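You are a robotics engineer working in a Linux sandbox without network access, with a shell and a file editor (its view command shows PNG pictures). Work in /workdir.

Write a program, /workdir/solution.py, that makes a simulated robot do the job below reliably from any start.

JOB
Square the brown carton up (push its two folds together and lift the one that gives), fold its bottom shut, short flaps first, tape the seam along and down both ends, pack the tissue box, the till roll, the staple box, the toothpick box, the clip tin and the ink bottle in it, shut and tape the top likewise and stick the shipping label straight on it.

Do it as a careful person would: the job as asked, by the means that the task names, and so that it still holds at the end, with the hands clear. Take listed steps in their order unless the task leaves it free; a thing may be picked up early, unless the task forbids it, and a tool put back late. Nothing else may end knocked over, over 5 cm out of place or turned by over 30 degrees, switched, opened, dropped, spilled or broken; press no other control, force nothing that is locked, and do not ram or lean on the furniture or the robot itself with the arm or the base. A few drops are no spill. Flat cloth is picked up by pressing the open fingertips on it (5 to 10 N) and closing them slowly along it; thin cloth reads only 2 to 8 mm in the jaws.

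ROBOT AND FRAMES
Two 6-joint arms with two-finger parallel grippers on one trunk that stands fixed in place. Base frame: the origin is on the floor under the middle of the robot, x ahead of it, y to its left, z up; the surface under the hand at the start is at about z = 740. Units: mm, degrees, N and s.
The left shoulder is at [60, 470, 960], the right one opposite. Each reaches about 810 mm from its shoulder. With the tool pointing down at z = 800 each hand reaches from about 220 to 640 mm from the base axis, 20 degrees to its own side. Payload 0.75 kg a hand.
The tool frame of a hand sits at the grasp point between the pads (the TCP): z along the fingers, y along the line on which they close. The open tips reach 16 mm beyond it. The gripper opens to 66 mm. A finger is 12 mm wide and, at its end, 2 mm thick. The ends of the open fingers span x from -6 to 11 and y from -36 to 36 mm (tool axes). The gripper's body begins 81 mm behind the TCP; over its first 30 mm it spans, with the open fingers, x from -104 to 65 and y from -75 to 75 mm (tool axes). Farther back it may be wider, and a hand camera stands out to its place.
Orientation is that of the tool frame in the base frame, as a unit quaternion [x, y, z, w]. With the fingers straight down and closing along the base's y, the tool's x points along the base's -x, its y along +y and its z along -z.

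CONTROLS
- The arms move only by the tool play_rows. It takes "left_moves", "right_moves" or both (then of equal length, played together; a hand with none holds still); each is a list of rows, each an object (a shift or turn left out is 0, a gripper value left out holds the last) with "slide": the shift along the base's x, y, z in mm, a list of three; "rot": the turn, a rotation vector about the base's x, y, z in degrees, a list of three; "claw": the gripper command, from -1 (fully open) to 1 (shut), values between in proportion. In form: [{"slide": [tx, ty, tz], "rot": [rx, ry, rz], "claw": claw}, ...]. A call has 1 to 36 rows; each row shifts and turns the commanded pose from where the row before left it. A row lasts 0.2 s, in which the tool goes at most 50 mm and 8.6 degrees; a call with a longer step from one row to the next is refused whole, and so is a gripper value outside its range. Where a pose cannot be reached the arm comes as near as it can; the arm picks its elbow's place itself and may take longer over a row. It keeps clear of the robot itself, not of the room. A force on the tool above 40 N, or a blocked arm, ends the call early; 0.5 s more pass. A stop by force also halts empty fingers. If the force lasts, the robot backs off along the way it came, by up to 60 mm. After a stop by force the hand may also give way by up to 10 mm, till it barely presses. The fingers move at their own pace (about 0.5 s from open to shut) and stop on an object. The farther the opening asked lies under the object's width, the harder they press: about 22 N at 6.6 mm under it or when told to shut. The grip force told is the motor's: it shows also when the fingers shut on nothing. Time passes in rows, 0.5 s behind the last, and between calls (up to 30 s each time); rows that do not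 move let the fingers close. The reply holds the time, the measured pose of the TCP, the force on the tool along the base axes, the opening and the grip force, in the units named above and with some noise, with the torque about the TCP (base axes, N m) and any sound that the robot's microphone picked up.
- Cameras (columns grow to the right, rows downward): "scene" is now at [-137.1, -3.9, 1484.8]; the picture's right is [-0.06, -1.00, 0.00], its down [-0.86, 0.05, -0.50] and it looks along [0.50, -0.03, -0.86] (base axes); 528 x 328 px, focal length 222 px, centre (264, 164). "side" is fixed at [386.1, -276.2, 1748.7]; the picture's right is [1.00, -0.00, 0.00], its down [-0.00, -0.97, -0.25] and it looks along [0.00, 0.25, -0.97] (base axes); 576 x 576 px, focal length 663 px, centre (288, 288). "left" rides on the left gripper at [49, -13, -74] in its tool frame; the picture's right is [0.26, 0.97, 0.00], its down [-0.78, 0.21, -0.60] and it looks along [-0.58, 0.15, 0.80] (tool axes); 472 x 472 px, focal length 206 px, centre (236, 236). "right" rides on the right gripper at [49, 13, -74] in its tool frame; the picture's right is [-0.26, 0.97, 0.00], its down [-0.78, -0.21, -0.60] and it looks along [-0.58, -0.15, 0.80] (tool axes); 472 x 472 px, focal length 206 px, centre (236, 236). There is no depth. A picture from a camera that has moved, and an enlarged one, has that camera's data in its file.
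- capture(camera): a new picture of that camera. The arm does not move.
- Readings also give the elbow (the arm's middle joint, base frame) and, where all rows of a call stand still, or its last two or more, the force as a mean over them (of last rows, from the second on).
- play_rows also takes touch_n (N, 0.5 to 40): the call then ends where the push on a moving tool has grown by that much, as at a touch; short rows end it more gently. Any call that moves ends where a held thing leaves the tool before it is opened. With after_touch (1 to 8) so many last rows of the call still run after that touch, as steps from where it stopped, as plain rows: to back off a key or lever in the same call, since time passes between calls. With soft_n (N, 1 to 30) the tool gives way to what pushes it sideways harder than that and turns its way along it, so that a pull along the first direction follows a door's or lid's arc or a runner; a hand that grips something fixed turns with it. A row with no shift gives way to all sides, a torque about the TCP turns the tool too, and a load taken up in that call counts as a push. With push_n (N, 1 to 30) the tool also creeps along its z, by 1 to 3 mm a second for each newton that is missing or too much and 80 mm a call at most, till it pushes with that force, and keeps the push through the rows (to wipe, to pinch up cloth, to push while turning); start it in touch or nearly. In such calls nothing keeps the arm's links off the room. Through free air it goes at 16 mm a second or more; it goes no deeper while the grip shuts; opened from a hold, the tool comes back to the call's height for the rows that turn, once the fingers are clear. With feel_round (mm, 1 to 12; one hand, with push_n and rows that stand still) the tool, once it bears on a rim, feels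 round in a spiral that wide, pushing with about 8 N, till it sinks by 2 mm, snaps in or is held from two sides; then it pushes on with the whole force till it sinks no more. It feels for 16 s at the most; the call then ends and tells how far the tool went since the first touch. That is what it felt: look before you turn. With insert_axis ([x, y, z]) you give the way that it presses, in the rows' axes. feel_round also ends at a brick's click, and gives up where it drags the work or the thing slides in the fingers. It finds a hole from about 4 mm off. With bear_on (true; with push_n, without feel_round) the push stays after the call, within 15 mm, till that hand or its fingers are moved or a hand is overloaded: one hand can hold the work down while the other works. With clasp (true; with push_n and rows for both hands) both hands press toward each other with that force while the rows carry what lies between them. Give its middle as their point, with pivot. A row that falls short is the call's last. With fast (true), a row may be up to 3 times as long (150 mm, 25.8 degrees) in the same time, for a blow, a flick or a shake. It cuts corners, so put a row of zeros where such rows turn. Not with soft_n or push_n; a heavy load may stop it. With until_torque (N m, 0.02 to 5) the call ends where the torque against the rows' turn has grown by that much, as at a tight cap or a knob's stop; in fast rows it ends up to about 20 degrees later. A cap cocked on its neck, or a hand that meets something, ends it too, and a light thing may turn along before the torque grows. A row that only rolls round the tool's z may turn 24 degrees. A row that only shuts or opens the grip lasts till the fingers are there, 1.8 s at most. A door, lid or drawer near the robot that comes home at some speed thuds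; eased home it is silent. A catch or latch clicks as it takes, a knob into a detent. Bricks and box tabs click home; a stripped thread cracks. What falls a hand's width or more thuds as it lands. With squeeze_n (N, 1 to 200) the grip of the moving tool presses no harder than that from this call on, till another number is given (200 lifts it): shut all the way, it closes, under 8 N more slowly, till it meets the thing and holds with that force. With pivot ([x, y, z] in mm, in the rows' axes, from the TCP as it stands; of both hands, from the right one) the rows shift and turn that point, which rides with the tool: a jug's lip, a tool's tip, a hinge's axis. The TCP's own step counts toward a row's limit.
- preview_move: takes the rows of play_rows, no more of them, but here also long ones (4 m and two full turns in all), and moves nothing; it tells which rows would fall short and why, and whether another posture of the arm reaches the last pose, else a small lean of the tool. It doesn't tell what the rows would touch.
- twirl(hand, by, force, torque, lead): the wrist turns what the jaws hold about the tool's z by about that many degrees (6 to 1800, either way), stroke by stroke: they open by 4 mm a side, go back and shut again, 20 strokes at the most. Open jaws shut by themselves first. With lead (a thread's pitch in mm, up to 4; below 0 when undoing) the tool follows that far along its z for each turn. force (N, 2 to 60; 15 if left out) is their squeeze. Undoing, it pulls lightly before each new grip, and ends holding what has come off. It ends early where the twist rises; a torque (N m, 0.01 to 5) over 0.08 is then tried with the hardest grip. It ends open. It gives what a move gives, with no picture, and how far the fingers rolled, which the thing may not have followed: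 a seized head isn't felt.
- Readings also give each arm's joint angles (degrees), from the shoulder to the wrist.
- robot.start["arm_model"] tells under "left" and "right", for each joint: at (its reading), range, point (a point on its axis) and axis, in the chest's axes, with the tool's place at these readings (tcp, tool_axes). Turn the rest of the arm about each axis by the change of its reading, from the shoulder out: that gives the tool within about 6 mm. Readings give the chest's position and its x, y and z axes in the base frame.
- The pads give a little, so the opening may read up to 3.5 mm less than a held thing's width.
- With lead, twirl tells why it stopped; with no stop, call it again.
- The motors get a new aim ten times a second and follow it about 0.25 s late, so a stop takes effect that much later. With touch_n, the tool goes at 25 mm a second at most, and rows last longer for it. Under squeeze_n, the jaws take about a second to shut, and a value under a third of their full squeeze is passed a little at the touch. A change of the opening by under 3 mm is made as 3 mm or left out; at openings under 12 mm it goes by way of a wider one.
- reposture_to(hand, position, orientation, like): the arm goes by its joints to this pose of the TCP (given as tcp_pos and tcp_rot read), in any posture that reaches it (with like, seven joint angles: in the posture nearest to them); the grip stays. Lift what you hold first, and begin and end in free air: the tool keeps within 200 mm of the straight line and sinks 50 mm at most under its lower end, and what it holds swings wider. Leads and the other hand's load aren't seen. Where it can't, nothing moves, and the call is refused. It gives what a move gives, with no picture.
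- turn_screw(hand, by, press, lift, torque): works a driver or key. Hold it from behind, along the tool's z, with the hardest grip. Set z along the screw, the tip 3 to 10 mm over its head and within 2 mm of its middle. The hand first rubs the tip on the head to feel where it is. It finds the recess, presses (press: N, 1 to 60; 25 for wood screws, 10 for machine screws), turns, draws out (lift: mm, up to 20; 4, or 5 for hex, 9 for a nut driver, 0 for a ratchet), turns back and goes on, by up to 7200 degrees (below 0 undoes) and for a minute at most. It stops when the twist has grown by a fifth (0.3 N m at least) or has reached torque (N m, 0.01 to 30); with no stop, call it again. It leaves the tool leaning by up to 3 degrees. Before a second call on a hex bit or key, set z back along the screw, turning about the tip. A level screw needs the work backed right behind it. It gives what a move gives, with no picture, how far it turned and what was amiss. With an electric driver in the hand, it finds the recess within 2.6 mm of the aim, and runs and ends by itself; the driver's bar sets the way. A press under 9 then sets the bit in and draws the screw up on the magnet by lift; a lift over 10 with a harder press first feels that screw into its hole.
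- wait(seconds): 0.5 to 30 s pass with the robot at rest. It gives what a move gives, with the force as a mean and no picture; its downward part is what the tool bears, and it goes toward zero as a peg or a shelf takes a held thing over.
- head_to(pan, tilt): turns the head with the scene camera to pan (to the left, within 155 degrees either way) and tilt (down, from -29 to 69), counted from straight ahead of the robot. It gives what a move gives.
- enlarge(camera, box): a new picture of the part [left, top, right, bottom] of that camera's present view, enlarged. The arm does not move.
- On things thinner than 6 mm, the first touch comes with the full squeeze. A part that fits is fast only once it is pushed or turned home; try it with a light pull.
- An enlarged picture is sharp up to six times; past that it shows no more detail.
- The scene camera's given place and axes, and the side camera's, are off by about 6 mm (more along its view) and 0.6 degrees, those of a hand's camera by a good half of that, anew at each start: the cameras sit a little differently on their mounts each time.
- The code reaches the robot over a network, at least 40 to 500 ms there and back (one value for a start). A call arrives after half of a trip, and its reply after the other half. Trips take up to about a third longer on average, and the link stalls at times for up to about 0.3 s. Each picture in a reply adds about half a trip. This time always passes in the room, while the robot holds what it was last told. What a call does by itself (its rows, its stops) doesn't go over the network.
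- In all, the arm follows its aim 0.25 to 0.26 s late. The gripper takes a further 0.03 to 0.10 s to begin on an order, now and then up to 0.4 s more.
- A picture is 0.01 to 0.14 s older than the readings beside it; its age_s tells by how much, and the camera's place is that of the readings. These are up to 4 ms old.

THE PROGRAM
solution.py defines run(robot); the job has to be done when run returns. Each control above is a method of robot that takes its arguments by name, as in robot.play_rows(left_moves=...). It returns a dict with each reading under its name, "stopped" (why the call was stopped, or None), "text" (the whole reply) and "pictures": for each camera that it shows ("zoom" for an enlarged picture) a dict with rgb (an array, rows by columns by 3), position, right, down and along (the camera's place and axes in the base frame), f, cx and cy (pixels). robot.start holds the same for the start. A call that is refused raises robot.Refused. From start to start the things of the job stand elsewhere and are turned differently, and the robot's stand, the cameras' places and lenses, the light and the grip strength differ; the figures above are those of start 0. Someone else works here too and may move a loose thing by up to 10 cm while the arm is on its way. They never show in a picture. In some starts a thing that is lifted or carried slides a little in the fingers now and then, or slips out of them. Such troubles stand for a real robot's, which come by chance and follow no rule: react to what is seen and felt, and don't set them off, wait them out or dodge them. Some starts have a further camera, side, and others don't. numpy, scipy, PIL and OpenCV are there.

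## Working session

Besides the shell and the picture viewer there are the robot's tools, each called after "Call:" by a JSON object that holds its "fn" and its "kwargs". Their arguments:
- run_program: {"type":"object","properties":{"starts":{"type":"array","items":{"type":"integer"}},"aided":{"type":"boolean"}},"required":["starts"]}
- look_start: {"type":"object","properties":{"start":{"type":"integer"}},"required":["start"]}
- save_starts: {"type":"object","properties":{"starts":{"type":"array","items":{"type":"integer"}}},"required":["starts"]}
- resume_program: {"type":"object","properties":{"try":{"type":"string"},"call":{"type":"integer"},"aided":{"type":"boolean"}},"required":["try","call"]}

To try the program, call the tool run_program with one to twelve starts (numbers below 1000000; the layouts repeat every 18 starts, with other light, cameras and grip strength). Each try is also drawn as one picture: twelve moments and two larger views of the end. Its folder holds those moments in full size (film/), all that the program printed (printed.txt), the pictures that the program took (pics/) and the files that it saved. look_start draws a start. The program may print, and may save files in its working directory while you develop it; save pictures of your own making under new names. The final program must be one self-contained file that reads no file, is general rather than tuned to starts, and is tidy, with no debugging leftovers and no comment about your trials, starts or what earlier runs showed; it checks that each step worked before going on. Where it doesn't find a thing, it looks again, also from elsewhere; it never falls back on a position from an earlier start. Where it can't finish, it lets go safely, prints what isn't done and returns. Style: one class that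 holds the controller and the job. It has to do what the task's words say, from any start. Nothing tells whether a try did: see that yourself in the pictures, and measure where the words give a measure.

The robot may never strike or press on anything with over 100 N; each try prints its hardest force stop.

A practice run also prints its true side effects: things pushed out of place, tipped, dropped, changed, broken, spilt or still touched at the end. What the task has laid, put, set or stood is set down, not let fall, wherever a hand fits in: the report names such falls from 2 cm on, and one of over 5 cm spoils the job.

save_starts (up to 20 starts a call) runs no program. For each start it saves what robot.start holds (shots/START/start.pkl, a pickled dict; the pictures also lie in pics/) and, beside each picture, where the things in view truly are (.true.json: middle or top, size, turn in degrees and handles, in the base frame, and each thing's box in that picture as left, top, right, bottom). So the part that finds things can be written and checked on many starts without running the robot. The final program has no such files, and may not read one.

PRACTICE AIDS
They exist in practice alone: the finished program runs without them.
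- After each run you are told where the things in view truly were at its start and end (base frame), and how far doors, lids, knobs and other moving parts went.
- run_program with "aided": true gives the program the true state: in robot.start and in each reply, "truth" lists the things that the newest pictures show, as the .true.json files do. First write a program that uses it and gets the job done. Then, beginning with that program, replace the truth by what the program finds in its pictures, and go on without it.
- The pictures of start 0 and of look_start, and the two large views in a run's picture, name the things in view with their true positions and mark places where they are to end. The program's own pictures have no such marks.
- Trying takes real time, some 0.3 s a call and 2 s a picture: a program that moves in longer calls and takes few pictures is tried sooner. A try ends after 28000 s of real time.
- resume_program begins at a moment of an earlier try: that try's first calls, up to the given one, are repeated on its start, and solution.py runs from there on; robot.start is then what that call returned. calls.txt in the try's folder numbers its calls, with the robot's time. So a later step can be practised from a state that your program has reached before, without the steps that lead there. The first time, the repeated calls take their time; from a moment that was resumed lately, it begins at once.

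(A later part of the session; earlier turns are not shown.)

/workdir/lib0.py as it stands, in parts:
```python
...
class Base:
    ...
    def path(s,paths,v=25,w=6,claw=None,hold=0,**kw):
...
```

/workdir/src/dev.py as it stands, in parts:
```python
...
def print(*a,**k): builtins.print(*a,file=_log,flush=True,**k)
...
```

```bash
cd /workdir && cat src/6_fold.py; grep -v -e "play_rows$" -e "enlarge$" -e "head_to$" -e "capture$" runs/156_start505/calls.txt | head; ls runs/156_start505/film
```

```text
    # ---- folding the flaps ----

    def on_top(self, along, across, up=0.0):
        """A point counted from the middle of the carton's shut top."""
        return self.box.middle + self.box.R @ vec(along, across, HINGE[FRONT] + BOARD + up)

    def behind_flap(self, k, along, out, fold):
        p, F = on_flap(self.box, k, along, out, fold)
        return p - 3 * F[:, 1]

    def expect(self, *upper):
        self.box = self.box._replace(upper=upper)
        contents = [b for name in self.packed for b in good_blocks(self.forms[name], *self.berth(name))]
        self.things["carton"] = panels(self.box) + contents

    def bend(self, k, folds, place):
        """Pinches a flap, slides the carton by it to a place and leads the flap through some folds."""
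        box, ways = self.box._replace(middle=vec(*place[:2], self.box.middle[2]), R=Rz(place[2]), corner=90.0), []
        for along, slant, flip in product((-20, 0, 20), range(-40, 41, 8), (1, -1)):
            poses = [pinching(self.box, k, along, out, slant, flip) for out in (95, 55)]
            poses += [pinching(box, k, along, 55, slant, flip, fold) for fold in folds]
            poses.append(pinching(box, k, along, 95, slant, flip, folds[-1]))
            ways.append((abs(along) / 10 + abs(slant) / 8, poses, poses))
        poses = self.choose("right", "a flap", ways, opening=8, touching=("carton",), least=-6)
        self.go("right", poses[0], 36)
        self.settle("right", within=3)
        self.make_sure("carton", self.find_box)
        self.move("right", *poses[1], step=15)
        way_out = poses[0]
        if self.pinch_flap("right"):
            way_out = poses[-1]
            self.follow({"right": poses[2:-1]}, step=10)
            self.box = folded(box, k, folds[-1])
        self.release_flap("right", 24)
        self.move("right", *way_out, step=15)
        self.find_box()

    def crease(self):
        """Bends the short flaps in between the long ones, which holds the carton square."""
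        for k in (LEFT, RIGHT) * 3:
            if self.box.upper[k] < 14 and max(self.box.lower) < 45:
                with suppress(Moved):
                    self.bend(k, (15, 35, 56, 28), self.work_place())

    def drag(self, place):
        """Presses the folded flaps down and slides the carton by them to a place."""
        folds = self.box.upper
        self.go("right", self.astride(0, 80), 66)
        self.press_flaps(0)
        self.box = self.box._replace(middle=vec(*place[:2], self.box.middle[2]))
        self.press_flaps(0)
        self.ease()
        self.move("right", *self.astride(0, 80), step=12)
        self.expect(*folds)
        self.find_box()

    def bring(self, best):
        """Slides the standing carton to its place for some work, unless it is there."""
        for _ in range(4):
            place, k = self.work_place(best), LEFT if self.box.upper[LEFT] < 75 else BACK
            off = measures(self.box)[:3] - place
            with suppress(Moved, NoWay):
                if self.box.upper[BACK] < 38 and norm(off * (1, 1, 3)) > (22 if k == LEFT else 45):
                    self.bend(k, [self.box.upper[k]], place)
                elif norm(off[:2]) > 35:
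                    self.drag(place)

    def fold_short_flaps(self):
        """Each hand folds a short flap; the right hand's open jaws then hold both down."""
        (u, v, _), now = self.box.R.T, self.box.upper
        self.point = {h: vec(0, 0, TIP) for h in HANDS}
        self.box = self.box._replace(corner=90.0)
        self.expect(now[FRONT], 106, now[BACK], 106)
        right = [tip_at(self.behind_flap(RIGHT, 14, 58 + fold / 8, fold), axes(-Z, -u), (0, -34, TIP))
                 for fold in (now[RIGHT] - 14, *np.maximum(now[RIGHT], (30, 55, 64, 72, 78, 92, 104)))]
        ways = []
        for tilt, off, flip in product((35, 40, 45, 50), (0, 10, 20), (1, -1)):
            poses = [tip_at(self.behind_flap(LEFT, -14, 60 - fold / 5.5, fold), Rz(off) @ leaning(u, tilt, flip * v))
                     for fold in (now[LEFT] - 14, *np.maximum(now[LEFT], (30, 58, 80, 95, 106, 106, 106)))]
            ways.append((tilt / 3 + off / 3, poses, poses))
        left = self.choose("left", "the left short flap", ways, opening=16, touching=("carton",), least=-3,
                           others=[self.inverse("right", *pose) for pose in right])
        self.expect(*now)
        self.go("right", moved(right[0], 50 * Z), 66)
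        self.go("left", backed(left[0], 30), 16)
        self.make_sure("carton", self.find_box)
        self.follow({"left": left[:1], "right": right[:1]}, step=15)
        self.settle(*HANDS, within=2.5)
        self.follow({"left": left[1:], "right": right[1:]}, step=8)
        self.expect(now[FRONT], 104, now[BACK], 104)
        self.shift("left", 60 * Z - 70 * u, step=15)
        self.find_box()

    def fold_near_flap(self):
        """The left hand pinches the near flap and holds it bent over the short ones."""
        now, ways = self.box.upper, []
        self.expect(90, 90, now[BACK], 90)
        for slant, along, flip in product((54, 58, 62, 66, 70), (-55, -65), (1, -1)):
            poses = [pinching(self.box, FRONT, along - 20, 100, slant, flip, now[FRONT])]
            poses += [pinching(self.box, FRONT, along, 55, slant, flip, f) for f in np.linspace(now[FRONT], 58, 5)]
            ways.append((abs(slant - 58) / 3, poses[1:], poses))
        poses = self.choose("left", "the near long flap", ways, opening=4, touching=("carton",), least=-3)
        self.expect(*now)
        self.go("left", poses[0], 30)
        self.settle("left", within=2.5)
        self.move("left", *poses[1], step=12)
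        if not self.pinch_flap("left"):
            raise Moved("the fingers miss the near long flap")
        self.push["left"] = self.box.R @ (0, 2, -6)
        self.follow({"left": poses[2:]}, step=8)
        self.expect(58, 88, now[BACK], 88)

    def astride(self, along, up):
        """The pose of the right hand with a fingertip over each long flap."""
        return tip_at(self.on_top(along, 0, up), self.box.R @ leaning(-X, 20, Y))

    def press_flaps(self, along):
        self.push["right"] = -12 * Z
        self.move("right", *self.astride(along, 2), step=8)
        self.expect(90, 90, 90, 90)

    def fold_far_flap(self):
        """The right hand draws the far flap over, never far ahead of where the flap is seen."""
        def behind(fold):
            return tip_at(self.behind_flap(BACK, 15, 68, fold), self.astride(0, 0)[1], (0, 34, TIP))

        self.find_box()
        start, place = behind(self.box.upper[BACK] - 14), self.box.middle
        self.go("right", moved(start, 40 * Z), 66)
        self.move("right", *start)
        for least in range(25, 50, 3):
            fold = np.clip(self.box.upper[BACK] + 21, least, 67)
            self.push = {"left": self.box.R @ (0, 4.5, -4), "right": self.box.R @ (0, -3.5 * cos(fold), -5 * sin(fold))}
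            self.follow({"left": [self.goal["left"]], "right": [behind(fold)]}, step=8)
            self.box = folded(self.box, BACK, fold - 6)
            self.find_box(flaps=[BACK])
            if min(fold, self.box.upper[BACK]) > 57:
                return
            if norm(self.box.middle - place) > 42:
                break
        raise Moved("the carton slides away under the far long flap")

    def press_shut(self):
        """The right hand takes the near flap over from the left hand and presses both long flaps down."""
        self.ease("left")
        self.release_flap("left", 16)
        self.move("left", *backed(self.goal["left"], 80), step=15)
        self.press_flaps(-15)
        self.ease()
        self.move("right", *self.astride(-15, 80), step=12)

    def let_go(self):
        """Opens the hands, draws them back from what they touch and takes them out of the way."""
        self.ease()
        for h in reversed(HANDS):
            if self.opening(h) < 14:
                self.release_flap(h, 16)
            if self.room(h, [self.posture[h]])[0] < 8:
                with suppress(Trouble):
                    self.move(h, *backed(self.goal[h], 70), step=15)
        self.park(*HANDS)

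    def shut(self):
        for _ in range(5):
            with suppress(Moved, Trouble):
                if self.box.upper[LEFT] < 75:
                    self.crease()
                    self.bring(FOLDING_PLACE)
                    self.fold_short_flaps()
                    self.fold_near_flap()
                    self.shift("right", self.box.R @ (15, 0, 125))
                else:
                    self.bring(FOLDING_PLACE)
                    self.park("right")
                    self.fold_near_flap()
                self.fold_far_flap()
                self.press_shut()
            near, right, far, left = self.box.upper
            self.expect(near / 2, right, far / 2, left)
            self.let_go()
            self.find_box(flaps=(BACK, LEFT, RIGHT))
            if self.box.upper[BACK] > 38 and self.box.upper[LEFT] > 75:
                return
        raise Trouble("the flaps do not stay folded")
00_0s.png
01_60s.png
02_103s.png
03_165s.png
04_260s.png
05_410s.png
06_569s.png
07_790s.png
08_974s.png
09_1206s.png
10_1415s.png
11_1716s.png
```

View /workdir/runs/156_start505/film.png

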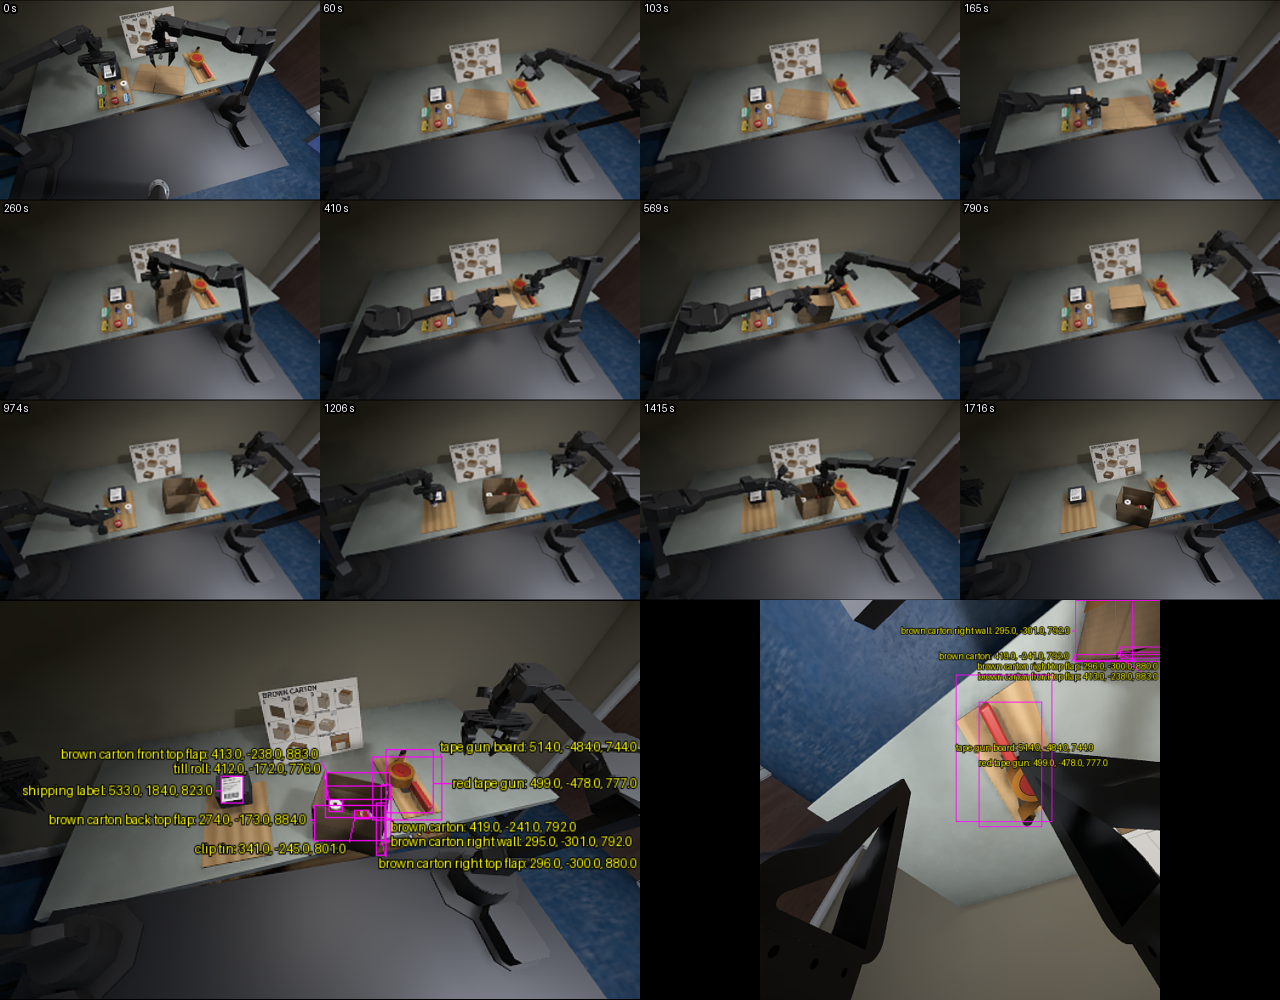

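```bash
cd /workdir && cat tools/mont.py; tail -330 runs/156_start505/calls.txt | awk '{printf "%s:%s%s ", $1, int($2), ($4=="play_rows"?"":"(" substr($4,1,1) ")")}' | cut -c1-3500; echo; ls runs/156_start505/pics/*.png | sed 's/.*\///' | sort -n | tail -70 | tr '\n' ' '
```

```text
import sys,cv2,numpy as np
def mont(files,out,cols=2,scale=1.0,label=True):
    ims=[]
    for f in files:
        im=cv2.imread(f) if isinstance(f,str) else f
        im=cv2.resize(im,None,fx=scale,fy=scale,interpolation=cv2.INTER_CUBIC if scale>1 else cv2.INTER_AREA)
        if label and isinstance(f,str): cv2.putText(im,f.split('/')[-1][:-4],(4,14),0,0.45,(0,255,255),1)
        ims.append(im)
    H=max(i.shape[0] for i in ims);W=max(i.shape[1] for i in ims)
    ims=[cv2.copyMakeBorder(i,0,H-i.shape[0],0,W-i.shape[1],0) for i in ims]
    while len(ims)%cols: ims.append(ims[0]*0)
    cv2.imwrite(out,np.vstack([np.hstack(ims[i:i+cols]) for i in range(0,len(ims),cols)]))
if __name__=='__main__':
    mont(sys.argv[3:],'out/m.png',int(sys.argv[1]),float(sys.argv[2]))
612:1057 613:1059 614:1061 615:1066 616:1067 617:1068 618:1070 619:1071 620:1073 621:1077 622:1078(e) 623:1078(e) 624:1079(e) 625:1079(e) 626:1087 627:1089 628:1090 629:1090(c) 630:1091 631:1092 632:1094 633:1096 634:1098 635:1100 636:1105 637:1106 638:1109 639:1110 640:1111 641:1113 642:1114 643:1117 644:1120 645:1120(e) 646:1121(e) 647:1121(e) 648:1130 649:1131 650:1131(c) 651:1132 652:1133 653:1134 654:1135 655:1137 656:1138 657:1140 658:1145 659:1145(e) 660:1146(e) 661:1146(e) 662:1155 663:1157 664:1157(c) 665:1158 666:1159 667:1160 668:1161 669:1162 670:1165 671:1167 672:1169 673:1171 674:1172 675:1173 676:1176 677:1177 678:1178 679:1180 680:1182 681:1185 682:1188 683:1189(e) 684:1189(e) 685:1196 686:1198 687:1198(c) 688:1199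 689:1200 690:1204 691:1206 692:1210 693:1211 694:1212 695:1214 696:1215 697:1217 698:1222 699:1222(e) 700:1223(e) 701:1227 702:1231 703:1232 704:1233 705:1234(c) 706:1235 707:1236 708:1237 709:1238 710:1242 711:1244 712:1245 713:1248 714:1250 715:1253 716:1254 717:1255 718:1257 719:1260 720:1266 721:1266(e) 722:1271 723:1272 724:1272(e) 725:1274 726:1277 727:1279 728:1282 729:1283 730:1285 731:1286 732:1288 733:1288(e) 734:1291 735:1293 736:1298 737:1298(e) 738:1300 739:1301 740:1304 741:1306 742:1306(e) 743:1312 744:1314 745:1315 746:1315 747:1316 748:1318 749:1321 750:1323 751:1325 752:1327 753:1327(e) 754:1331 755:1332 756:1334 757:1334(e) 758:1340 759:1340(e) 760:1346 761:1346(e) 762:1352 763:1354 764:1355 765:1357 766:1359 767:1365 768:1368 769:1369(e) 770:1374 771:1374(e) 772:1376 773:1379 774:1381 775:1383 776:1384 777:1386 778:1387 779:1389 780:1389(e) 781:1392 782:1394 783:1395 784:1400 785:1400(e) 786:1402 787:1403 788:1406 789:1408 790:1408(e) 791:1414 792:1416 793:1416 794:1417 795:1419 796:1422 797:1424 798:1425 799:1427 800:1428 801:1430 802:1436 803:1438 804:1439(e) 805:1444 806:1445 807:1446(e) 808:1447 809:1451 810:1452 811:1454 812:1455 813:1457 814:1458 815:1460 816:1460(e) 817:1463 818:1465 819:1470 820:1470(e) 821:1472 822:1473 823:1474 824:1477 825:1479 826:1479(e) 827:1481 828:1482 829:1483 830:1484 831:1485 832:1486 833:1488 834:1491 835:1493 836:1495 837:1497 838:1497(e) 839:1505 840:1506 841:1508 842:1509(e) 843:1514 844:1515(e) 845:1520 846:1521(e) 847:1527 848:1528 849:1530 850:1532 851:1533 852:1539 853:1542 854:1542(e) 855:1548 856:1549 857:1549(e) 858:1551 859:1554 860:1556 861:1558 862:1560 863:1561 864:1563 865:1564 866:1564(e) 867:1568 868:1570 869:1575 870:1575(e) 871:1577 872:1578 873:1579 874:1582 875:1584 876:1584(e) 877:1591 878:1592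 879:1593 880:1594 881:1595 882:1598 883:1599 884:1601 885:1603 886:1604 887:1606 888:1612 889:1614 890:1615(e) 891:1620 892:1621 893:1622(e) 894:1623 895:1626 896:1628 897:1629 898:1631 899:1632 900:1634 901:1635 902:1635(e) 903:1639 904:1641 905:1645 906:1646 907:1647(e) 908:1649 909:1650 910:1651 911:1652 912:1655 913:1657 914:1657(e) 915:1660 916:1661 917:1662 918:1663 919:1664 920:1665 921:1668 922:1670 923:1672 924:1674 925:1674(e) 926:1678 927:1679 928:1681 929:1681(e) 930:1687 931:1688(e) 932:1694 933:1694(e) 934:1700 935:1701 936:1703 937:1704 938:1706 939:1711 940:1715 941:1715(e) 

610_zoom.png 613_left.png 631_zoom.png 632_zoom.png 633_zoom.png 634_zoom.png 635_zoom.png 639_right.png 656_zoom.png 657_zoom.png 658_zoom.png 659_zoom.png 662_left.png 676_zoom.png 677_zoom.png 678_zoom.png 679_zoom.png 684_right.png 700_zoom.png 701_zoom.png 702_zoom.png 705_right.png 715_zoom.png 716_zoom.png 717_zoom.png 720_right.png 739_zoom.png 740_zoom.png 743_left.png 756_zoom.png 757_zoom.png 762_right.png 778_zoom.png 782_zoom.png 791_zoom.png 795_zoom.png 800_zoom.png 811_zoom.png 815_zoom.png 818_zoom.png 820_zoom.png 828_zoom.png 830_zoom.png 839_zoom.png 844_zoom.png 849_zoom.png 864_zoom.png 867_zoom.png 876_zoom.png 880_zoom.png 886_zoom.png 899_zoom.png 903_zoom.png 905_zoom.png 907_zoom.png 915_zoom.png 918_zoom.png 927_zoom.png 932_zoom.png 938_zoom.png 952_zoom.png 955_zoom.png 964_zoom.png 969_zoom.png 977_zoom.png 988_zoom.png 992_zoom.png 994_zoom.png 996_zoom.png 1004_zoom.png 
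```

```bash
cd /workdir && P=runs/156_start505/pics; python3 - <<'E'
import sys; sys.path.insert(0,'tools')
import cv2, numpy as np
P='runs/156_start505/pics/%d_zoom.png'
ns=[739,756,778,782,791,795,800,811,815,818,820,828,830,839,844,849,864,867,876,880]
ims=[]
for n in ns:
    im=cv2.imread(P%n); im=cv2.resize(im,(320,320),interpolation=cv2.INTER_AREA); im=np.clip(im*1.7,0,255).astype('uint8'); cv2.putText(im,str(n),(4,14),0,0.5,(0,255,255),1); ims.append(im)
cv2.imwrite('out/m.png',np.vstack([np.hstack(ims[i:i+5]) for i in range(0,20,5)]))
E
```

```text
(no output)
```

View /workdir/out/m.png

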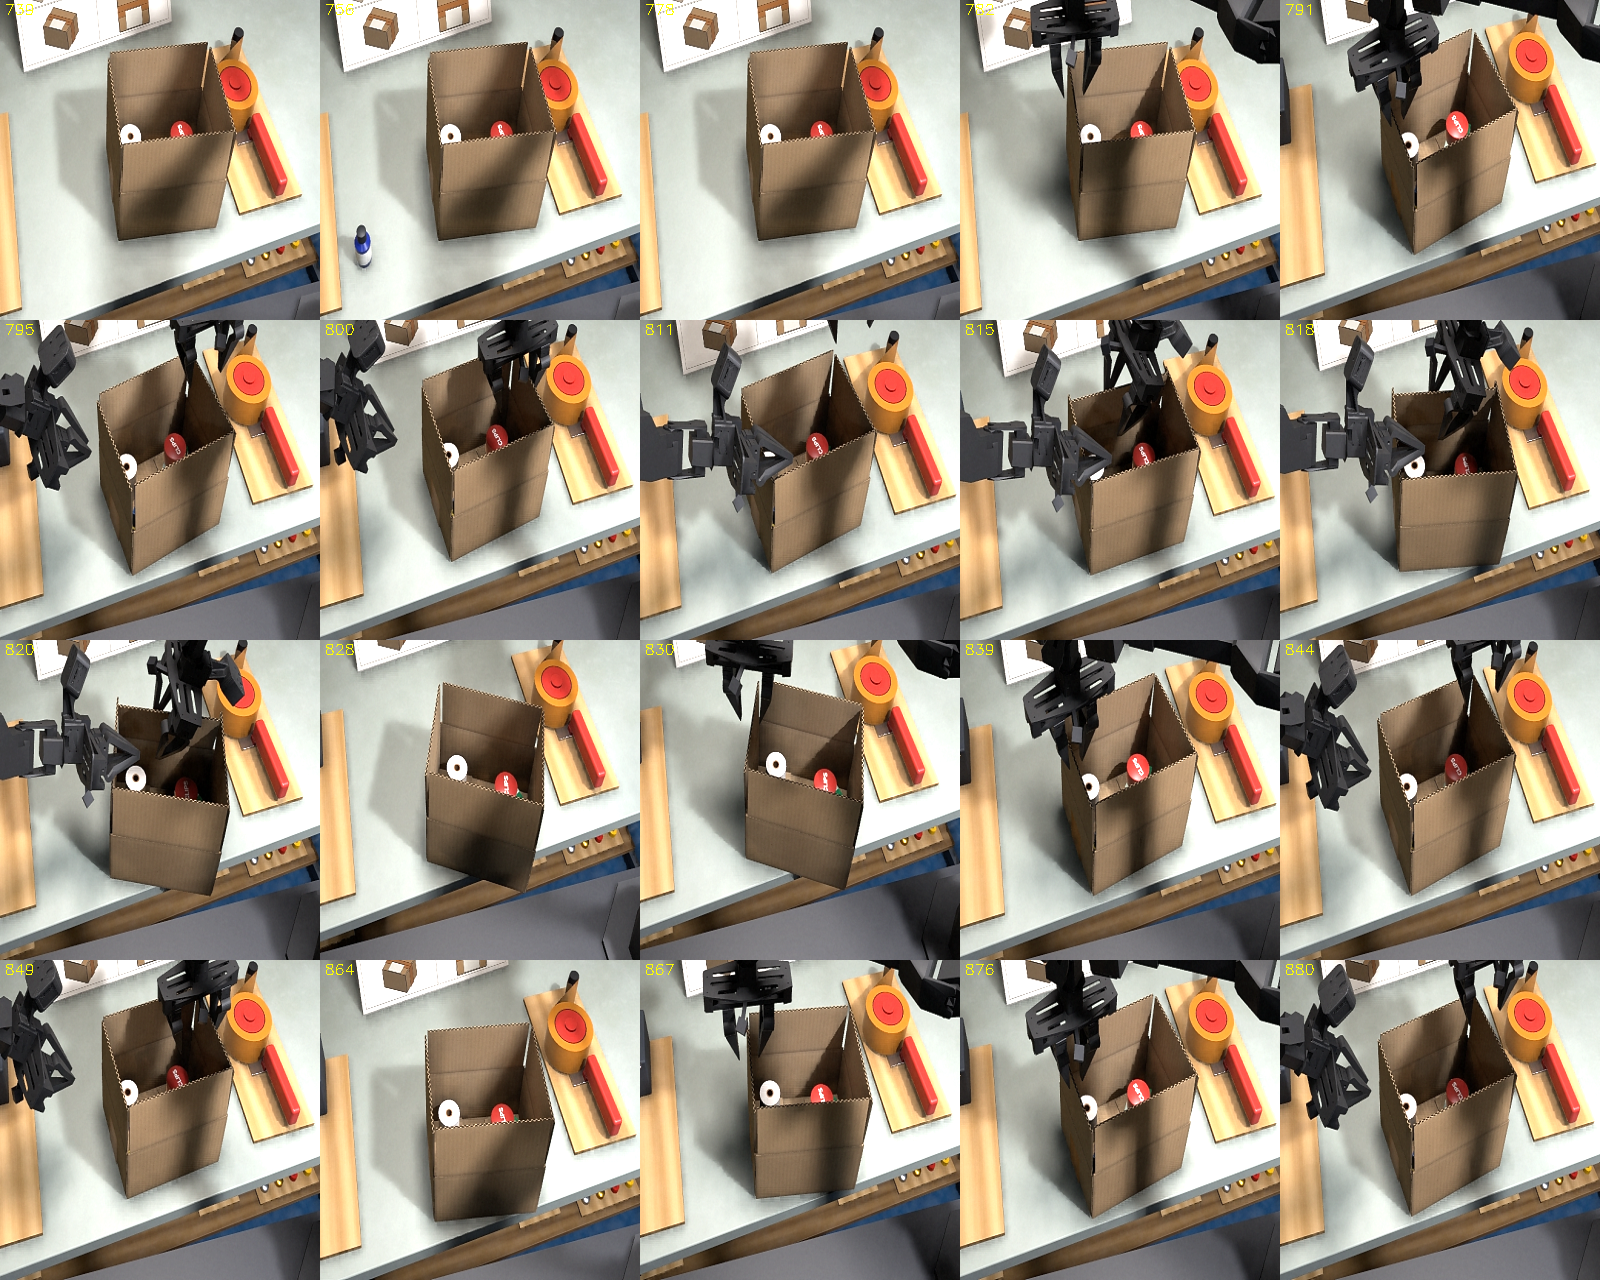

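```bash
cd /workdir && cat src/4_look.py | sed -n '/def find_box/,/def find_flat/p'; sed -n '/def make_sure/,/^$/p' src/*.py; sed -n '/def pinch_flap/,/def release_flap/p' src/*.py; sed -n '/def release_flap/,/^$/p' src/*.py | head -12; sed -n '/^def on_flap/,/^def at_folds/p' src/2_shapes.py | head -75; sed -n '/def turn_over/,/^$/p' src/*.py; cat > solution.py <<'E'
def run(robot):
    r=robot.capture(camera='scene')
    print([ {k:v for k,v in t.items() if k in('name','turned_to','angle','value')} or t for t in r.get('truth',[]) if 'top flap' in t['name']])
    print([t for t in r.get('truth',[]) if 'top flap' in t['name']][:1])
    robot.head_to(pan=120,tilt=-20)
E
```

```text
    def find_box(self, *or_else, flaps=()):
        """Finds the carton as it is expected, or else in one of some other attitudes; some flaps may stand anyhow."""
        for view in self.views(self.box.middle, 215):
            for shifts, turns, enough in (((-8, 8), [0], 0.52), (range(-100, 101, 50), (-25, 0, 25), 0.4)):
                fits = [self.fit_box(view, box, shifts, turns) for box in (self.box, *or_else)]
                quality, box, length = max(fits, key=first)
                for k, fold in product(flaps, (0, 20, 38, 56, 88)):
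                    other = self.fit_box(view, folded(box, k, fold), spread=(3, 3, 2, 2, 6))
                    if other[2] > length + (35 if k == BACK else 80):
                        quality, box, length = other
                if quality > enough:
                    self.box = box
                    return self.expect(*box.upper)
        raise Trouble("the carton is not to be seen")

    def find_flat(self, *or_else):
    def make_sure(self, name, find):
        """Looks again at a thing that a hand is about to touch, as far as the arm does not hide it."""
        was = self.things[name]
        with suppress(Trouble):
            find()
        if np.median([norm(a[1] - b[1]) for a, b in zip(was, self.things[name])]) > 8:
            raise Moved(f"the {name} has been moved")

    def make_sure(s,name,f):
        try: super().make_sure(name,f)
        except Moved: print(f'[{s.n}] MOVED',name); raise
    def rel(s):
        G=s.pose('right')[1]@s.grasp[1].T; pin=s.grasp[0]+3*s.grasp[1][:,2]-GRIP; a=-heading(s.grasp[1][::2,2]); o=f"at {I((s.tip('right')-s.on_top(0,0))@s.box.R)} lean {np.degrees(np.arcsin(G[2,1])):.0f} a={a:.0f} pin {I(pin)} wag {I(turn_of(s.grasp[1]@holding_gun(0*Z,np.eye(3),a)[1].T)[::2])} {s.qs()}"
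        t=s.fresh('red tape gun')
        if t and s.frame: o+=f" TRUE {I((A(*t['centre'])+G@ROLLER-s.frame[0])@s.frame[1]-54*Z)}"
        return o
    rolling=False
    def find_grasp(s):
        st=s.state()
        try: super().find_grasp()
        finally: s.keep('held',st)
        if not s.rolling: print(f'[{s.n}] grasp',s.rel())
    def roll(s,*a):
        s.rolling=True; o=super().roll(*a); s.rolling=False; print(f'[{s.n}]',*(f'{x:g}' for x in (*a,0,0)[:6]),s.rel(),'st',I(s.steer),o if o!='None' else ''); return o
    def peek(s,c,P,mm):
        if c=='scene': return s.zoom(A(*P),mm)
        cam=s.mounted(c,View(None,0,0,205.5,A(235.5,235.5))) if c in HANDS else view_of(s.call('capture',camera=c)['pictures'][c])
        size=2*cam.centre+1; half=size*min(.5,cam.f*mm/max(1,(P-cam.p)@cam.R[:,2])/size[1]); at=np.clip(project(cam,A(*P)),half,size-half)
        s.call('enlarge',camera=c,box=[int(b) for b in(*(at-half),*(at+half))])
    def feltf(s,h):
        q=s.joints(h); cmd=inverse(h,*s.aim[h],q-s.zero[h])
        d=cmd+s.zero[h]+sag(h,q)-q-wind_up(h,q,*s.load[h])
        J=np.column_stack([wind_up(h,q,e,s.point[h]) for e in np.eye(3)])
        return np.linalg.lstsq(J/JOINT_FRICTION[:,None],d/JOINT_FRICTION,rcond=None)[0]
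    def show(s,tag='',hs=HANDS,C=np.eye(3)):
        o=f'[{s.n}] {tag}'
        for h in hs:
            p,R=s.pose(h); gp,gR=s.goal[h]
            try: f=I(s.feltf(h)@C)
            except Exception: f=None
            o+=f' | {h[0]} e={I((p+R@s.point[h]-gp-gR@s.point[h])@C)} r={norm(turn_of(R@gR.T)):.0f} f={f} op={s.opening(h):.0f}'
        print(o)
    def adjust(s,place,sightings):
        0 and s.dump('cal',place=place,mount=dict(s.mount),sightings=[(c,q,pack_view(v),(r[0][1:],r[1])) for c,q,v,r in sightings])
        super().adjust(place,sightings); print('views',len(sightings),'flat',s.flat)
    def squeeze(s,place,*a):
        super().squeeze(place,*a)
        if a[0] in(135,): s.show(f'th={a[0]} span={s.span():.0f}',C=Rz(place[2]))
    def prise_open(s,k):
        r=super().prise_open(k); print('prise',k,r,'ground %.1f dent %.0f'%(s.ground,s.__dict__.get('dent',99))); return r
    verbose=False
    def grip(s,h,o,*k):
        if o==12 and s.opening(h)>1: s.show('release',[h])
        r=super().grip(h,o,*k)
        if k==(200,): print(f'[{s.n}] grip',h,r,s.last[h+'_gripper_force'])
        return r
    def follow(s,paths,*a,**k):
        r=super().follow(paths,*a,**k)
        if s.verbose: s.show(hs=list(paths),C=s.box.R); s.cs()
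        return r
def checkpointed(*names):
    for nm in names:
        def f(s,*a,_f=getattr(Dev,nm),_n=nm,**k): s.save(_n); return _f(s,*a,**k)
        setattr(Dev,nm,f)
def verbose(*names):
    for nm in names:
        def f(s,*a,_f=getattr(Dev,nm),**k):
            Dev.verbose=True
            try: return _f(s,*a,**k)
            finally: Dev.verbose=False
        setattr(Dev,nm,f)
def after(name,f):
    g=getattr(Dev,name)
    def w(s,*a,**k): r=g(s,*a,**k); f(s); return r
    setattr(Dev,name,w)
def stepwise(look=None):
    f=Dev.follow
    def g(s,paths,*a,**k):
        for i in range(len(next(iter(paths.values())))):
            r=f(s,{h:p[i:i+1] for h,p in paths.items()},*a,**k)
            if look: look(s)
            if r: return r
    Dev.follow=g

    def pinch_flap(self, h):
        """Lets a flap come into line with the pads before they press on it; tells whether they hold it."""
        self.grip(h, 4)
        return self.grip(h, 0, 14) > 0.8

    def release_flap(self, h, opening):
    def release_flap(self, h, opening):
        """A fingertip's edge may have dug into the card; a light pinch of the relaxed flap frees it."""
        self.grip(h, 12)
        self.grip(h, 2)
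        self.grip(h, opening)

def on_flap(box, k, along, out, fold=None):
    """A point in an upper flap at some fold, and the flap's axes: along the hinge, inward, outward."""
    F, middle, _ = panels(box if fold is None else folded(box, k, fold))[3 * k + 1]
    return middle + F @ (along, 0, out - FLAP / 2), F


def pinching(box, k, along, out, slant, flip, fold=None):
    """The tool pose that has an upper flap between the fingertips; the tool slants along the hinge."""
    p, F = on_flap(box, k, along, out, fold)
    return tip_at(p, F @ leaning(X, slant, flip * Y))


def standing(x, y, yaw, size, foot=TABLE):
    return Rz(yaw), vec(x, y, foot + size[2] / 2), vec(*size) / 2


def round_thing(x, y, radius, height, foot):
    return [standing(x, y, yaw, (1.92 * radius, 0.8 * radius, height), foot) for yaw in (0, 45, 90, 135)]


# Goods in the order of packing: colour, size, width and depth of the grip, berth in the carton, what is under it there,
# and the turn by which it has tumbled.
Good = namedtuple("Good", "colour size width depth berth on tumble", defaults=(None, (0, 0, 0)))
GOODS = {"staple box": Good("yellow", (64, 38, 26), 38, 14, (-51, -28, 223)),
         "toothpick box": Good("blue", (60, 34, 30), 34, 15, (-51, -28, 223), "staple box"),
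         "tissue box": Good("green", (70, 46, 40), 46, 16, (54, 28, 47)),
         "clip tin": Good("red", (48, 48, 28), 48, 15, (54, 28, 47), "tissue box"),
         "till roll": Good("white", (45, 45, 57), 45, 16, (-61, 39, 133)),
         "ink bottle": Good("ink", (32, 32, 63), 18, 11, (5, -49, 257))}
STOWING_TILT = 28


def is_round(good):
    return good.size[0] == good.size[1]


def tumbled(good):
    """The ways in which one of the goods may lie after a fall: pitched over, or on its side."""
    a, b, c = good.size
    ways = [good._replace(size=(c, b, a), width=b, depth=min(27, a / 2 + 4), tumble=(0, 90, 0))]
    return ways if is_round(good) else ways + [good._replace(size=(a, c, b), width=c, tumble=(90, 0, 0))]


def good_blocks(good, x, y, yaw, foot):
    size = good.size
    return round_thing(x, y, size[0] / 2, size[2], foot) if is_round(good) else [standing(x, y, yaw, size, foot)]


def good_balls(good, x, y, yaw, foot):
    (a, b, _), r = good.size, min(good.size) / 2
    return carried(np.array([(i * (a / 2 - r), j * (b / 2 - r), r, r + 2) for i in (-1, 1) for j in (-1, 1)]),
                   vec(x, y, foot), Rz(yaw))


def taking(good, x, y, yaw, foot, tilt):
    """The tool pose that has one of the goods between the fingertips."""
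    return tip_at(vec(x, y, foot + good.size[2] - good.depth), Rz(yaw) @ leaning(X, tilt, Y))


def rights(good, tilt):
    """Whether a thing has pitched over and a hand that takes it at this tilt can stand it up."""
    return good.tumble[1] > 0 and tilt < -30


def putting(good, x, y, yaw, foot, tilt):
    """The tool pose that sets down what was taken at a tilt."""
    if rights(good, tilt):
        return tip_at(vec(x, y, foot + good.size[0] / 2), Rz(yaw) @ leaning(X, tilt + 90, Y))
    return taking(good, x, y, yaw, foot, tilt)


# The tape gun's axes: x toward its nose, y against the way it tapes, z away from the side on which it lies.
GRIP, ROLLER, REEL, NOSE = vec(-90, -17, 0), vec(141.5, -50, 0), vec(38, 8.8, 0), vec(153.5, -50, -29)
GUN_MIDDLE, GUN_WEIGHT = vec(20, -8, 0), 4.0
GUN_BALLS = np.array([(*(REEL + Rz(a)[:, 0] * 30), 29) for a in range(0, 360, 45)]
    def turn_over(self):
        for _ in range(4):
            with suppress(Moved):
                self.lay_down()
            if lies(self.box):
                return self.stand_at(PACKING_PLACE)
        raise Trouble("the carton does not turn over")
```

Call:
{"fn": "resume_program", "kwargs": {"try": "156_start505", "call": 737, "aided": true}}

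```text
start 505: the program ran to its end; ended at 1302 s after 2 calls; force stops 0; side effects: none; picture: runs/157_start505/film.png
truly, at the start (base frame, mm): tissue box middle [415.0, 258.0, 768.0], turned 2.0 degrees; brown carton inside top [443.0, -63.0, 823.0], turned -111.0 degrees; till roll middle [421.0, 102.0, 776.0], turned -88.0 degrees; staple box middle [319.0, 254.0, 761.0], turned 2.0 degrees; toothpick box middle [325.0, 98.0, 763.0], turned 2.0 degrees; clip tin middle [322.0, 176.0, 762.0], turned -88.0 degrees; ink bottle middle [418.0, 180.0, 779.0], turned -88.0 degrees; shipping label middle [533.0, 184.0, 823.0], turned -88.0 degrees; brown carton back bottom flap middle [341.0, -195.0, 751.0], turned to 0.0 degrees (shut 90.0, open 0.0); brown carton back wall middle [426.0, -228.0, 751.0], turned to 178.0 degrees (shut 90.0, open 0.0); brown carton front bottom flap middle [400.0, -46.0, 742.0], turned to 0.0 degrees (shut 90.0, open 0.0); brown carton left bottom flap middle [413.0, -24.0, 748.0], turned to 0.0 degrees (shut 90.0, open 0.0); goods board middle [453.0, 181.0, 744.0], turned -88.0 degrees; brown carton left wall middle [494.0, -56.0, 748.0], turned to 2.0 degrees (shut 90.0, open 0.0); label feeder middle [559.0, 185.0, 785.0], turned -88.0 degrees; brown carton back top flap middle [511.0, -262.0, 751.0], turned to 0.0 degrees (shut 90.0, open 0.0)
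truly, at the end (base frame, mm): brown carton middle [466.0, -185.0, 792.0], turned -77.0 degrees; tissue box middle [422.0, -250.0, 767.0], turned -31.0 degrees; brown carton inside top [386.0, -203.0, 748.0], turned -77.0 degrees; till roll middle [415.0, -137.0, 776.0], turned -93.0 degrees; staple box middle [354.0, -163.0, 760.0], turned -35.0 degrees; toothpick box middle [354.0, -165.0, 788.0], turned 146.0 degrees; clip tin middle [424.0, -247.0, 801.0], turned 20.0 degrees; ink bottle middle [344.0, -220.0, 775.0], turned -107.0 degrees; shipping label middle [533.0, 184.0, 823.0], turned -88.0 degrees; brown carton left top flap middle [363.0, -101.0, 880.0], turned to -1.4 degrees (shut 90.0, open 0.0); brown carton right top flap middle [410.0, -311.0, 880.0], turned to -0.1 degrees (shut 90.0, open 0.0); brown carton front top flap middle [466.0, -185.0, 884.0], turned to 0.2 degrees (shut 90.0, open 0.0); brown carton back top flap middle [311.0, -226.0, 884.0], turned to 5.3 degrees (shut 90.0, open 0.0); brown carton left wall middle [363.0, -102.0, 792.0], turned to 87.6 degrees (shut 90.0, open 0.0); brown carton right wall middle [410.0, -311.0, 792.0], turned to 87.6 degrees (shut 90.0, open 0.0); brown carton back wall middle [308.0, -227.0, 792.0], turned to 92.4 degrees (shut 90.0, open 0.0)
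truly, parts that move: brown carton back bottom flap turns from 90 (shut) to 0 (open) degrees: 0 at the start, -8.6 to 90.3 on the way, 90.1 at the end; brown carton back wall turns from 90 (shut) to 0 (open) degrees: 178 at the start, 45 to 178 on the way, 92.4 at the end; brown carton front bottom flap turns from 90 (shut) to 0 (open) degrees: 0 at the start, -1.8 to 90.3 on the way, 90.1 at the end; brown carton left bottom flap turns from 90 (shut) to 0 (open) degrees: 0 at the start, -1 to 96.5 on the way, 89.8 at the end; brown carton left wall turns from 90 (shut) to 0 (open) degrees: 2 at the start, 2 to 135 on the way, 87.6 at the end; brown carton back top flap turns from 90 (shut) to 0 (open) degrees: 0 at the start, -0.3 to 18.2 on the way, 5.3 at the end; brown carton front top flap turns from 90 (shut) to 0 (open) degrees: 0 at the start, -8.8 to 8.3 on the way, 0.2 at the end; brown carton left top flap turns from 90 (shut) to 0 (open) degrees: 0 at the start, -1.9 to 2.2 on the way, -1.4 at the end
[{'name': 'brown carton left top flap'}, {'name': 'brown carton right top flap'}, {'name': 'brown carton front top flap'}, {'name': 'brown carton back top flap'}]
[{'name': 'brown carton left top flap', 'centre': [363.0, -101.0, 880.0], 'handles': [[363.0, -100.0, 912.0]], 'moves': 'turns', 'axis': [0.97, 0.26, 0.0], 'pivot': [363.0, -102.0, 839.0], 'now': -1.4, 'shut_open': [90.0, 0.0]}]
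```

```bash
cd /workdir && cat tools/L.py; sed -n '/def fit_box/,/def find_box/p' src/4_look.py; sed -n 1,75p src/dev.py | cut -c1-220; sed -n '/def choose/,/^$/p' src/3_motion.py; grep -n "_PLACE =" src/*.py
```

```text
import glob,pickle,json,sys,os,time
sys.path.insert(0,'/workdir/tools')
from mont import mont
_src=''.join(open(f).read() for f in sorted(glob.glob('/workdir/src/[0-9]*.py')))
open('/workdir/out/lib.py','w').write(_src)
exec(compile(_src,'/workdir/out/lib.py','exec'))
np.set_printoptions(precision=1,suppress=True,linewidth=200)
A=vec
def bgr(v): return np.ascontiguousarray(np.clip(v.rgb if hasattr(v,'rgb') else v,0,255).astype(np.uint8)[:,:,::-1])
def dots(im,uv,col=(0,255,0),r=1):
    for q in np.reshape(uv,(-1,2)):
        if abs(q).max()<5000: cv2.circle(im,(int(round(q[0]*8)),int(round(q[1]*8))),int(r*8),col,-1,cv2.LINE_AA,3)
    return im
def V(t): return View(t[0].astype(np.float32),*t[1:])
def load(f): return pickle.load(open(f,'rb'))
def draw(im,view,solids,col=(0,255,0),clutter=((),()),step=5,k=1):
    m,n,o=seen_edges(view,solids,step,clutter); return dots(im,(project(view,placed(solids,m))+.5)*k-.5,col,.7)
def big(v,k): return cv2.resize(bgr(v),None,fx=k,fy=k,interpolation=cv2.INTER_CUBIC)
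def tag(im,t): cv2.putText(im,str(t),(3,15),0,.5,(0,255,255)); return im
import zlib
class Off(Packer):
    def __init__(s,f):
        d=load(f); s.d=d; s.__dict__.update(pickle.loads(zlib.decompress(d['state']))); s.view=V(d['view']); s.args=d['args']
        if 'box' in s.__dict__: s.box=Box(*s.box)
        s.fits=[]; s.forms={k:Good(*v) for k,v in s.__dict__.get('forms',GOODS).items()}
    def zoom(s,*a): return s.view
    def see(s,*a): return s.view
    def views(s,*a): yield s.view
    def locate(s,name,view,shape,*a,**k):
        r=super().locate(name,view,shape,*a,**k); s.fits.append((r[0],r[1],shape)); return r
    def pic(s,k=1):
        q,x,shape=max(s.fits,key=lambda f:f[0]); return tag(draw(big(s.view,k),s.view,shape(x),k=k),f'{q:.2f}')
def grid(ims,cols=3):
    h,w=max(i.shape[0] for i in ims),max(i.shape[1] for i in ims); o=np.zeros((h*-(-len(ims)//cols),w*cols,3),np.uint8)
    for k,i in enumerate(ims): o[k//cols*h:k//cols*h+i.shape[0],k%cols*w:k%cols*w+i.shape[1]]=i
    cv2.imwrite('/workdir/out/m.png',o)
    def fit_box(self, view, box, shifts=(0,), turns=(0,), spread=(12, 12, 5, 5, 6)):
        guesses = [measures(box) + (*off, 0, 0, 0, 0, 0) for off in product(shifts, shifts, turns)]
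        spread = (*spread[:4], *[0.01 if lies(box) else spread[4]] * 4)
        quality, x, length = self.locate("carton", view, lambda x: solids_of(panels(remeasured(box, *x))), guesses,
                                         spread, likeness(view, "card", "grey"))
        return quality, remeasured(box, *x), length

    def find_box(self, *or_else, flaps=()):


import builtins, pickle, base64, json, traceback, zlib
np.set_printoptions(precision=1,suppress=True,linewidth=200)
_log=open('log.txt','w')
def print(*a,**k): builtins.print(*a,file=_log,flush=True,**k)
A=vec
def upright(x, y, yaw, corner=90.0): return Box(vec(x, y, TABLE + HINGE[FRONT] + FLAP), Rz(yaw), corner)
def on_level(view, pixels, z):
    d = rays(view, pixels)
    return view.p + d * (z - view.p[2]) / d[..., 2:]
I=lambda v:np.round(v).astype(int)
def pack_view(v): return (np.clip(v.rgb+.5,0,255).astype(np.uint8),)+tuple(v[1:])
EDGE=[230,260,230,245,320,240,255,290,260,245,240,270,280,260,235,245,300,240]
LAY=[(420,-77),(485,-79),(441,-155),(462,-31),(518,-66),(490,-182),(452,-121),(503,-135),(492,-126),(449,-75),(480,-128),(516,-139),(506,-128),(510,-205),(451,-81),(455,-93),(538,-184),(493,-114)]
SIDES=('front','right','back','left')
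def true_box(truth,near):
    T={t['name'][13:]:t for t in truth if t['name'].startswith('brown carton')}
    now=lambda n,d=0:T.get(n,{}).get('now',d)
    cs=[now(n,None) for n in('left wall','right wall')]+[180-now('back wall') if 'back wall' in T else None]; cs=[c for c in cs if c is not None]
    corner=np.mean(cs) if cs else 90.
    fl=min(near.lower)>80; up,lo=(tuple(now(f'{k} {e} flap',d) for k in SIDES) for e,d in(('bottom',90*(fl or min(near.upper)>80)),('top',90*(fl and min(near.upper)>80))))
    names=[n for k in SIDES for n in((k+' wall' if k!='front' else ''),k+' bottom flap',k+' top flap')]
    def res(x,R0):
        R=turn(x[3:6])@R0; P=panels(Box(x[:3],R,x[6],up,lo)); o=[[(x[6]-corner)*(3 if cs else .01)]]
        for i,n in enumerate(names):
            if n in T:
                o.append(P[i][1]-T[n]['centre'])
                if 'axis' in T[n]: o.append(60*np.cross(P[i][0][:,0 if i%3 else 2],T[n]['axis']))
        return np.concatenate(o)
    f,R0=min(((least_squares(res,np.r_[near.middle,0,0,0,corner],args=(near.R@M,)),near.R@M) for M in(np.eye(3),Rx(180),Ry(180),Rz(180))),key=lambda c:c[0].cost)
    x=f.x; R=turn(x[3:6])@R0; c=x[6]; sw=lambda a,o:tuple(a[i] for i in o)
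    bs=[Box(x[:3],R,c,up,lo),Box(x[:3],R@Rz(180),c,sw(up,(2,3,0,1)),sw(lo,(2,3,0,1))),Box(x[:3],R@Rx(180),180-c,sw(lo,(2,1,0,3)),sw(up,(2,1,0,3))),Box(x[:3],R@Ry(180),180-c,sw(lo,(0,3,2,1)),sw(up,(0,3,2,1)))]
    return min(bs,key=lambda b:norm(turn_of(b.R@near.R.T)))
class Dev(Packer):
    n=0
    def __init__(s,robot,state=None):
        s.reply=robot.start; s.known={}
        if state:
            s.robot=robot; s.__dict__.update(pickle.loads(zlib.decompress(base64.b64decode(state))))
            s.things.pop('red tape gun',0); s.__dict__.setdefault('gun_home',s.gun); s.__dict__.setdefault('goods',{}); s.__dict__.setdefault('packed',[]); s.__dict__.setdefault('doubt',dict.fromkeys(GOODS,0)); s.forms={
            s.__dict__.setdefault('gains',{'scene':A(1.04,.96,1),'left':A(.99,.97,1.04),'right':A(1,.96,1.05)})
            for a,b in(('gun','tape gun'),('tape gun board','gun board'),('label feeder','label')):
                if a in s.things: s.things[b]=s.things.pop(a)
            s.things.pop('shipping label',0); s.__dict__.setdefault('label',A(577,174,0))
            if len(s.__dict__.get('grasp',''))==3: s.grasp=holding_gun(np.zeros(3),np.eye(3),*s.grasp)
            if 'box' in s.__dict__: s.box=Box(*s.box)
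            if 'wide' in s.__dict__: s.wide=View(*s.wide)
            if 'left_tcp_pos' in robot.start: s.last=robot.start
        else: super().__init__(robot)
        for t in robot.start.get('truth',[]): s.known[t['name']]=t
    def call(s,name,**k):
        r=super().call(name,**k); s.n+=1; s.reply=r
        if r.get('stopped'): print(f'   [{s.n}] STOP',r['stopped'][:110])
        if r.get('heard') and not s.rolling: print(f'   [{s.n}] HEARD',r['heard'])
        for l in r.get('text','').split('\n'):
            if name=='play_rows' and not l.startswith(('clock','left_','right_','chest','head','left joints','right joints','stopped','heard','truth','stops so far')) and l: print(f'   [{s.n}] TEXT',l[:170])
        for t in r.get('truth',[]): s.known[t['name']]=t
        return r
    def save(s,tag=''):
        open(f'ck_{s.n}.pkl','wb').write(s.state()); print('CHECKPOINT',s.n,tag,'t=%.0f'%s.last['clock'])
    def dump(s,tag,**d):
        d={k:pack_view(v) if isinstance(v,View) else v for k,v in d.items()}
        pickle.dump(d|{'truth':s.reply.get('truth'),'known':s.known,'q':{h:s.joints(h) for h in HANDS},'open':{h:s.opening(h) for h in HANDS}},open(f'd_{s.n:04d}_{tag}.pkl','wb'))
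    def need(s,name):
        for c in('scene','left','right','side'):
            if any(t['name']==name for t in s.reply.get('truth',[])): return True
            try: s.call('capture',camera=c)
            except Exception: pass
    def resync(s,h):
        if s.n>60: print(f'[{s.n}] RESYNC',h,s.trim[h]+s.posture[h]-s.joints(h))
        super().resync(h)
    def thing(s,name): return s.known.get(name)
    def cs(s):
        T={t['name']:t for t in s.reply.get('truth',[])}; o=''
    def choose(self, h, what, ways, **how):
        cost, key = self.rate(h, ways, **how)
        if cost == np.inf:
            raise NoWay(f"the {h} hand finds no way to {what}")
        return key

src/2_shapes.py:9:FOLDING_PLACE, TAPING_PLACE, PACKING_PLACE = (380, -200, -75, 20), (370, -205, -84, 18), (420, -400, -95, 35)
```

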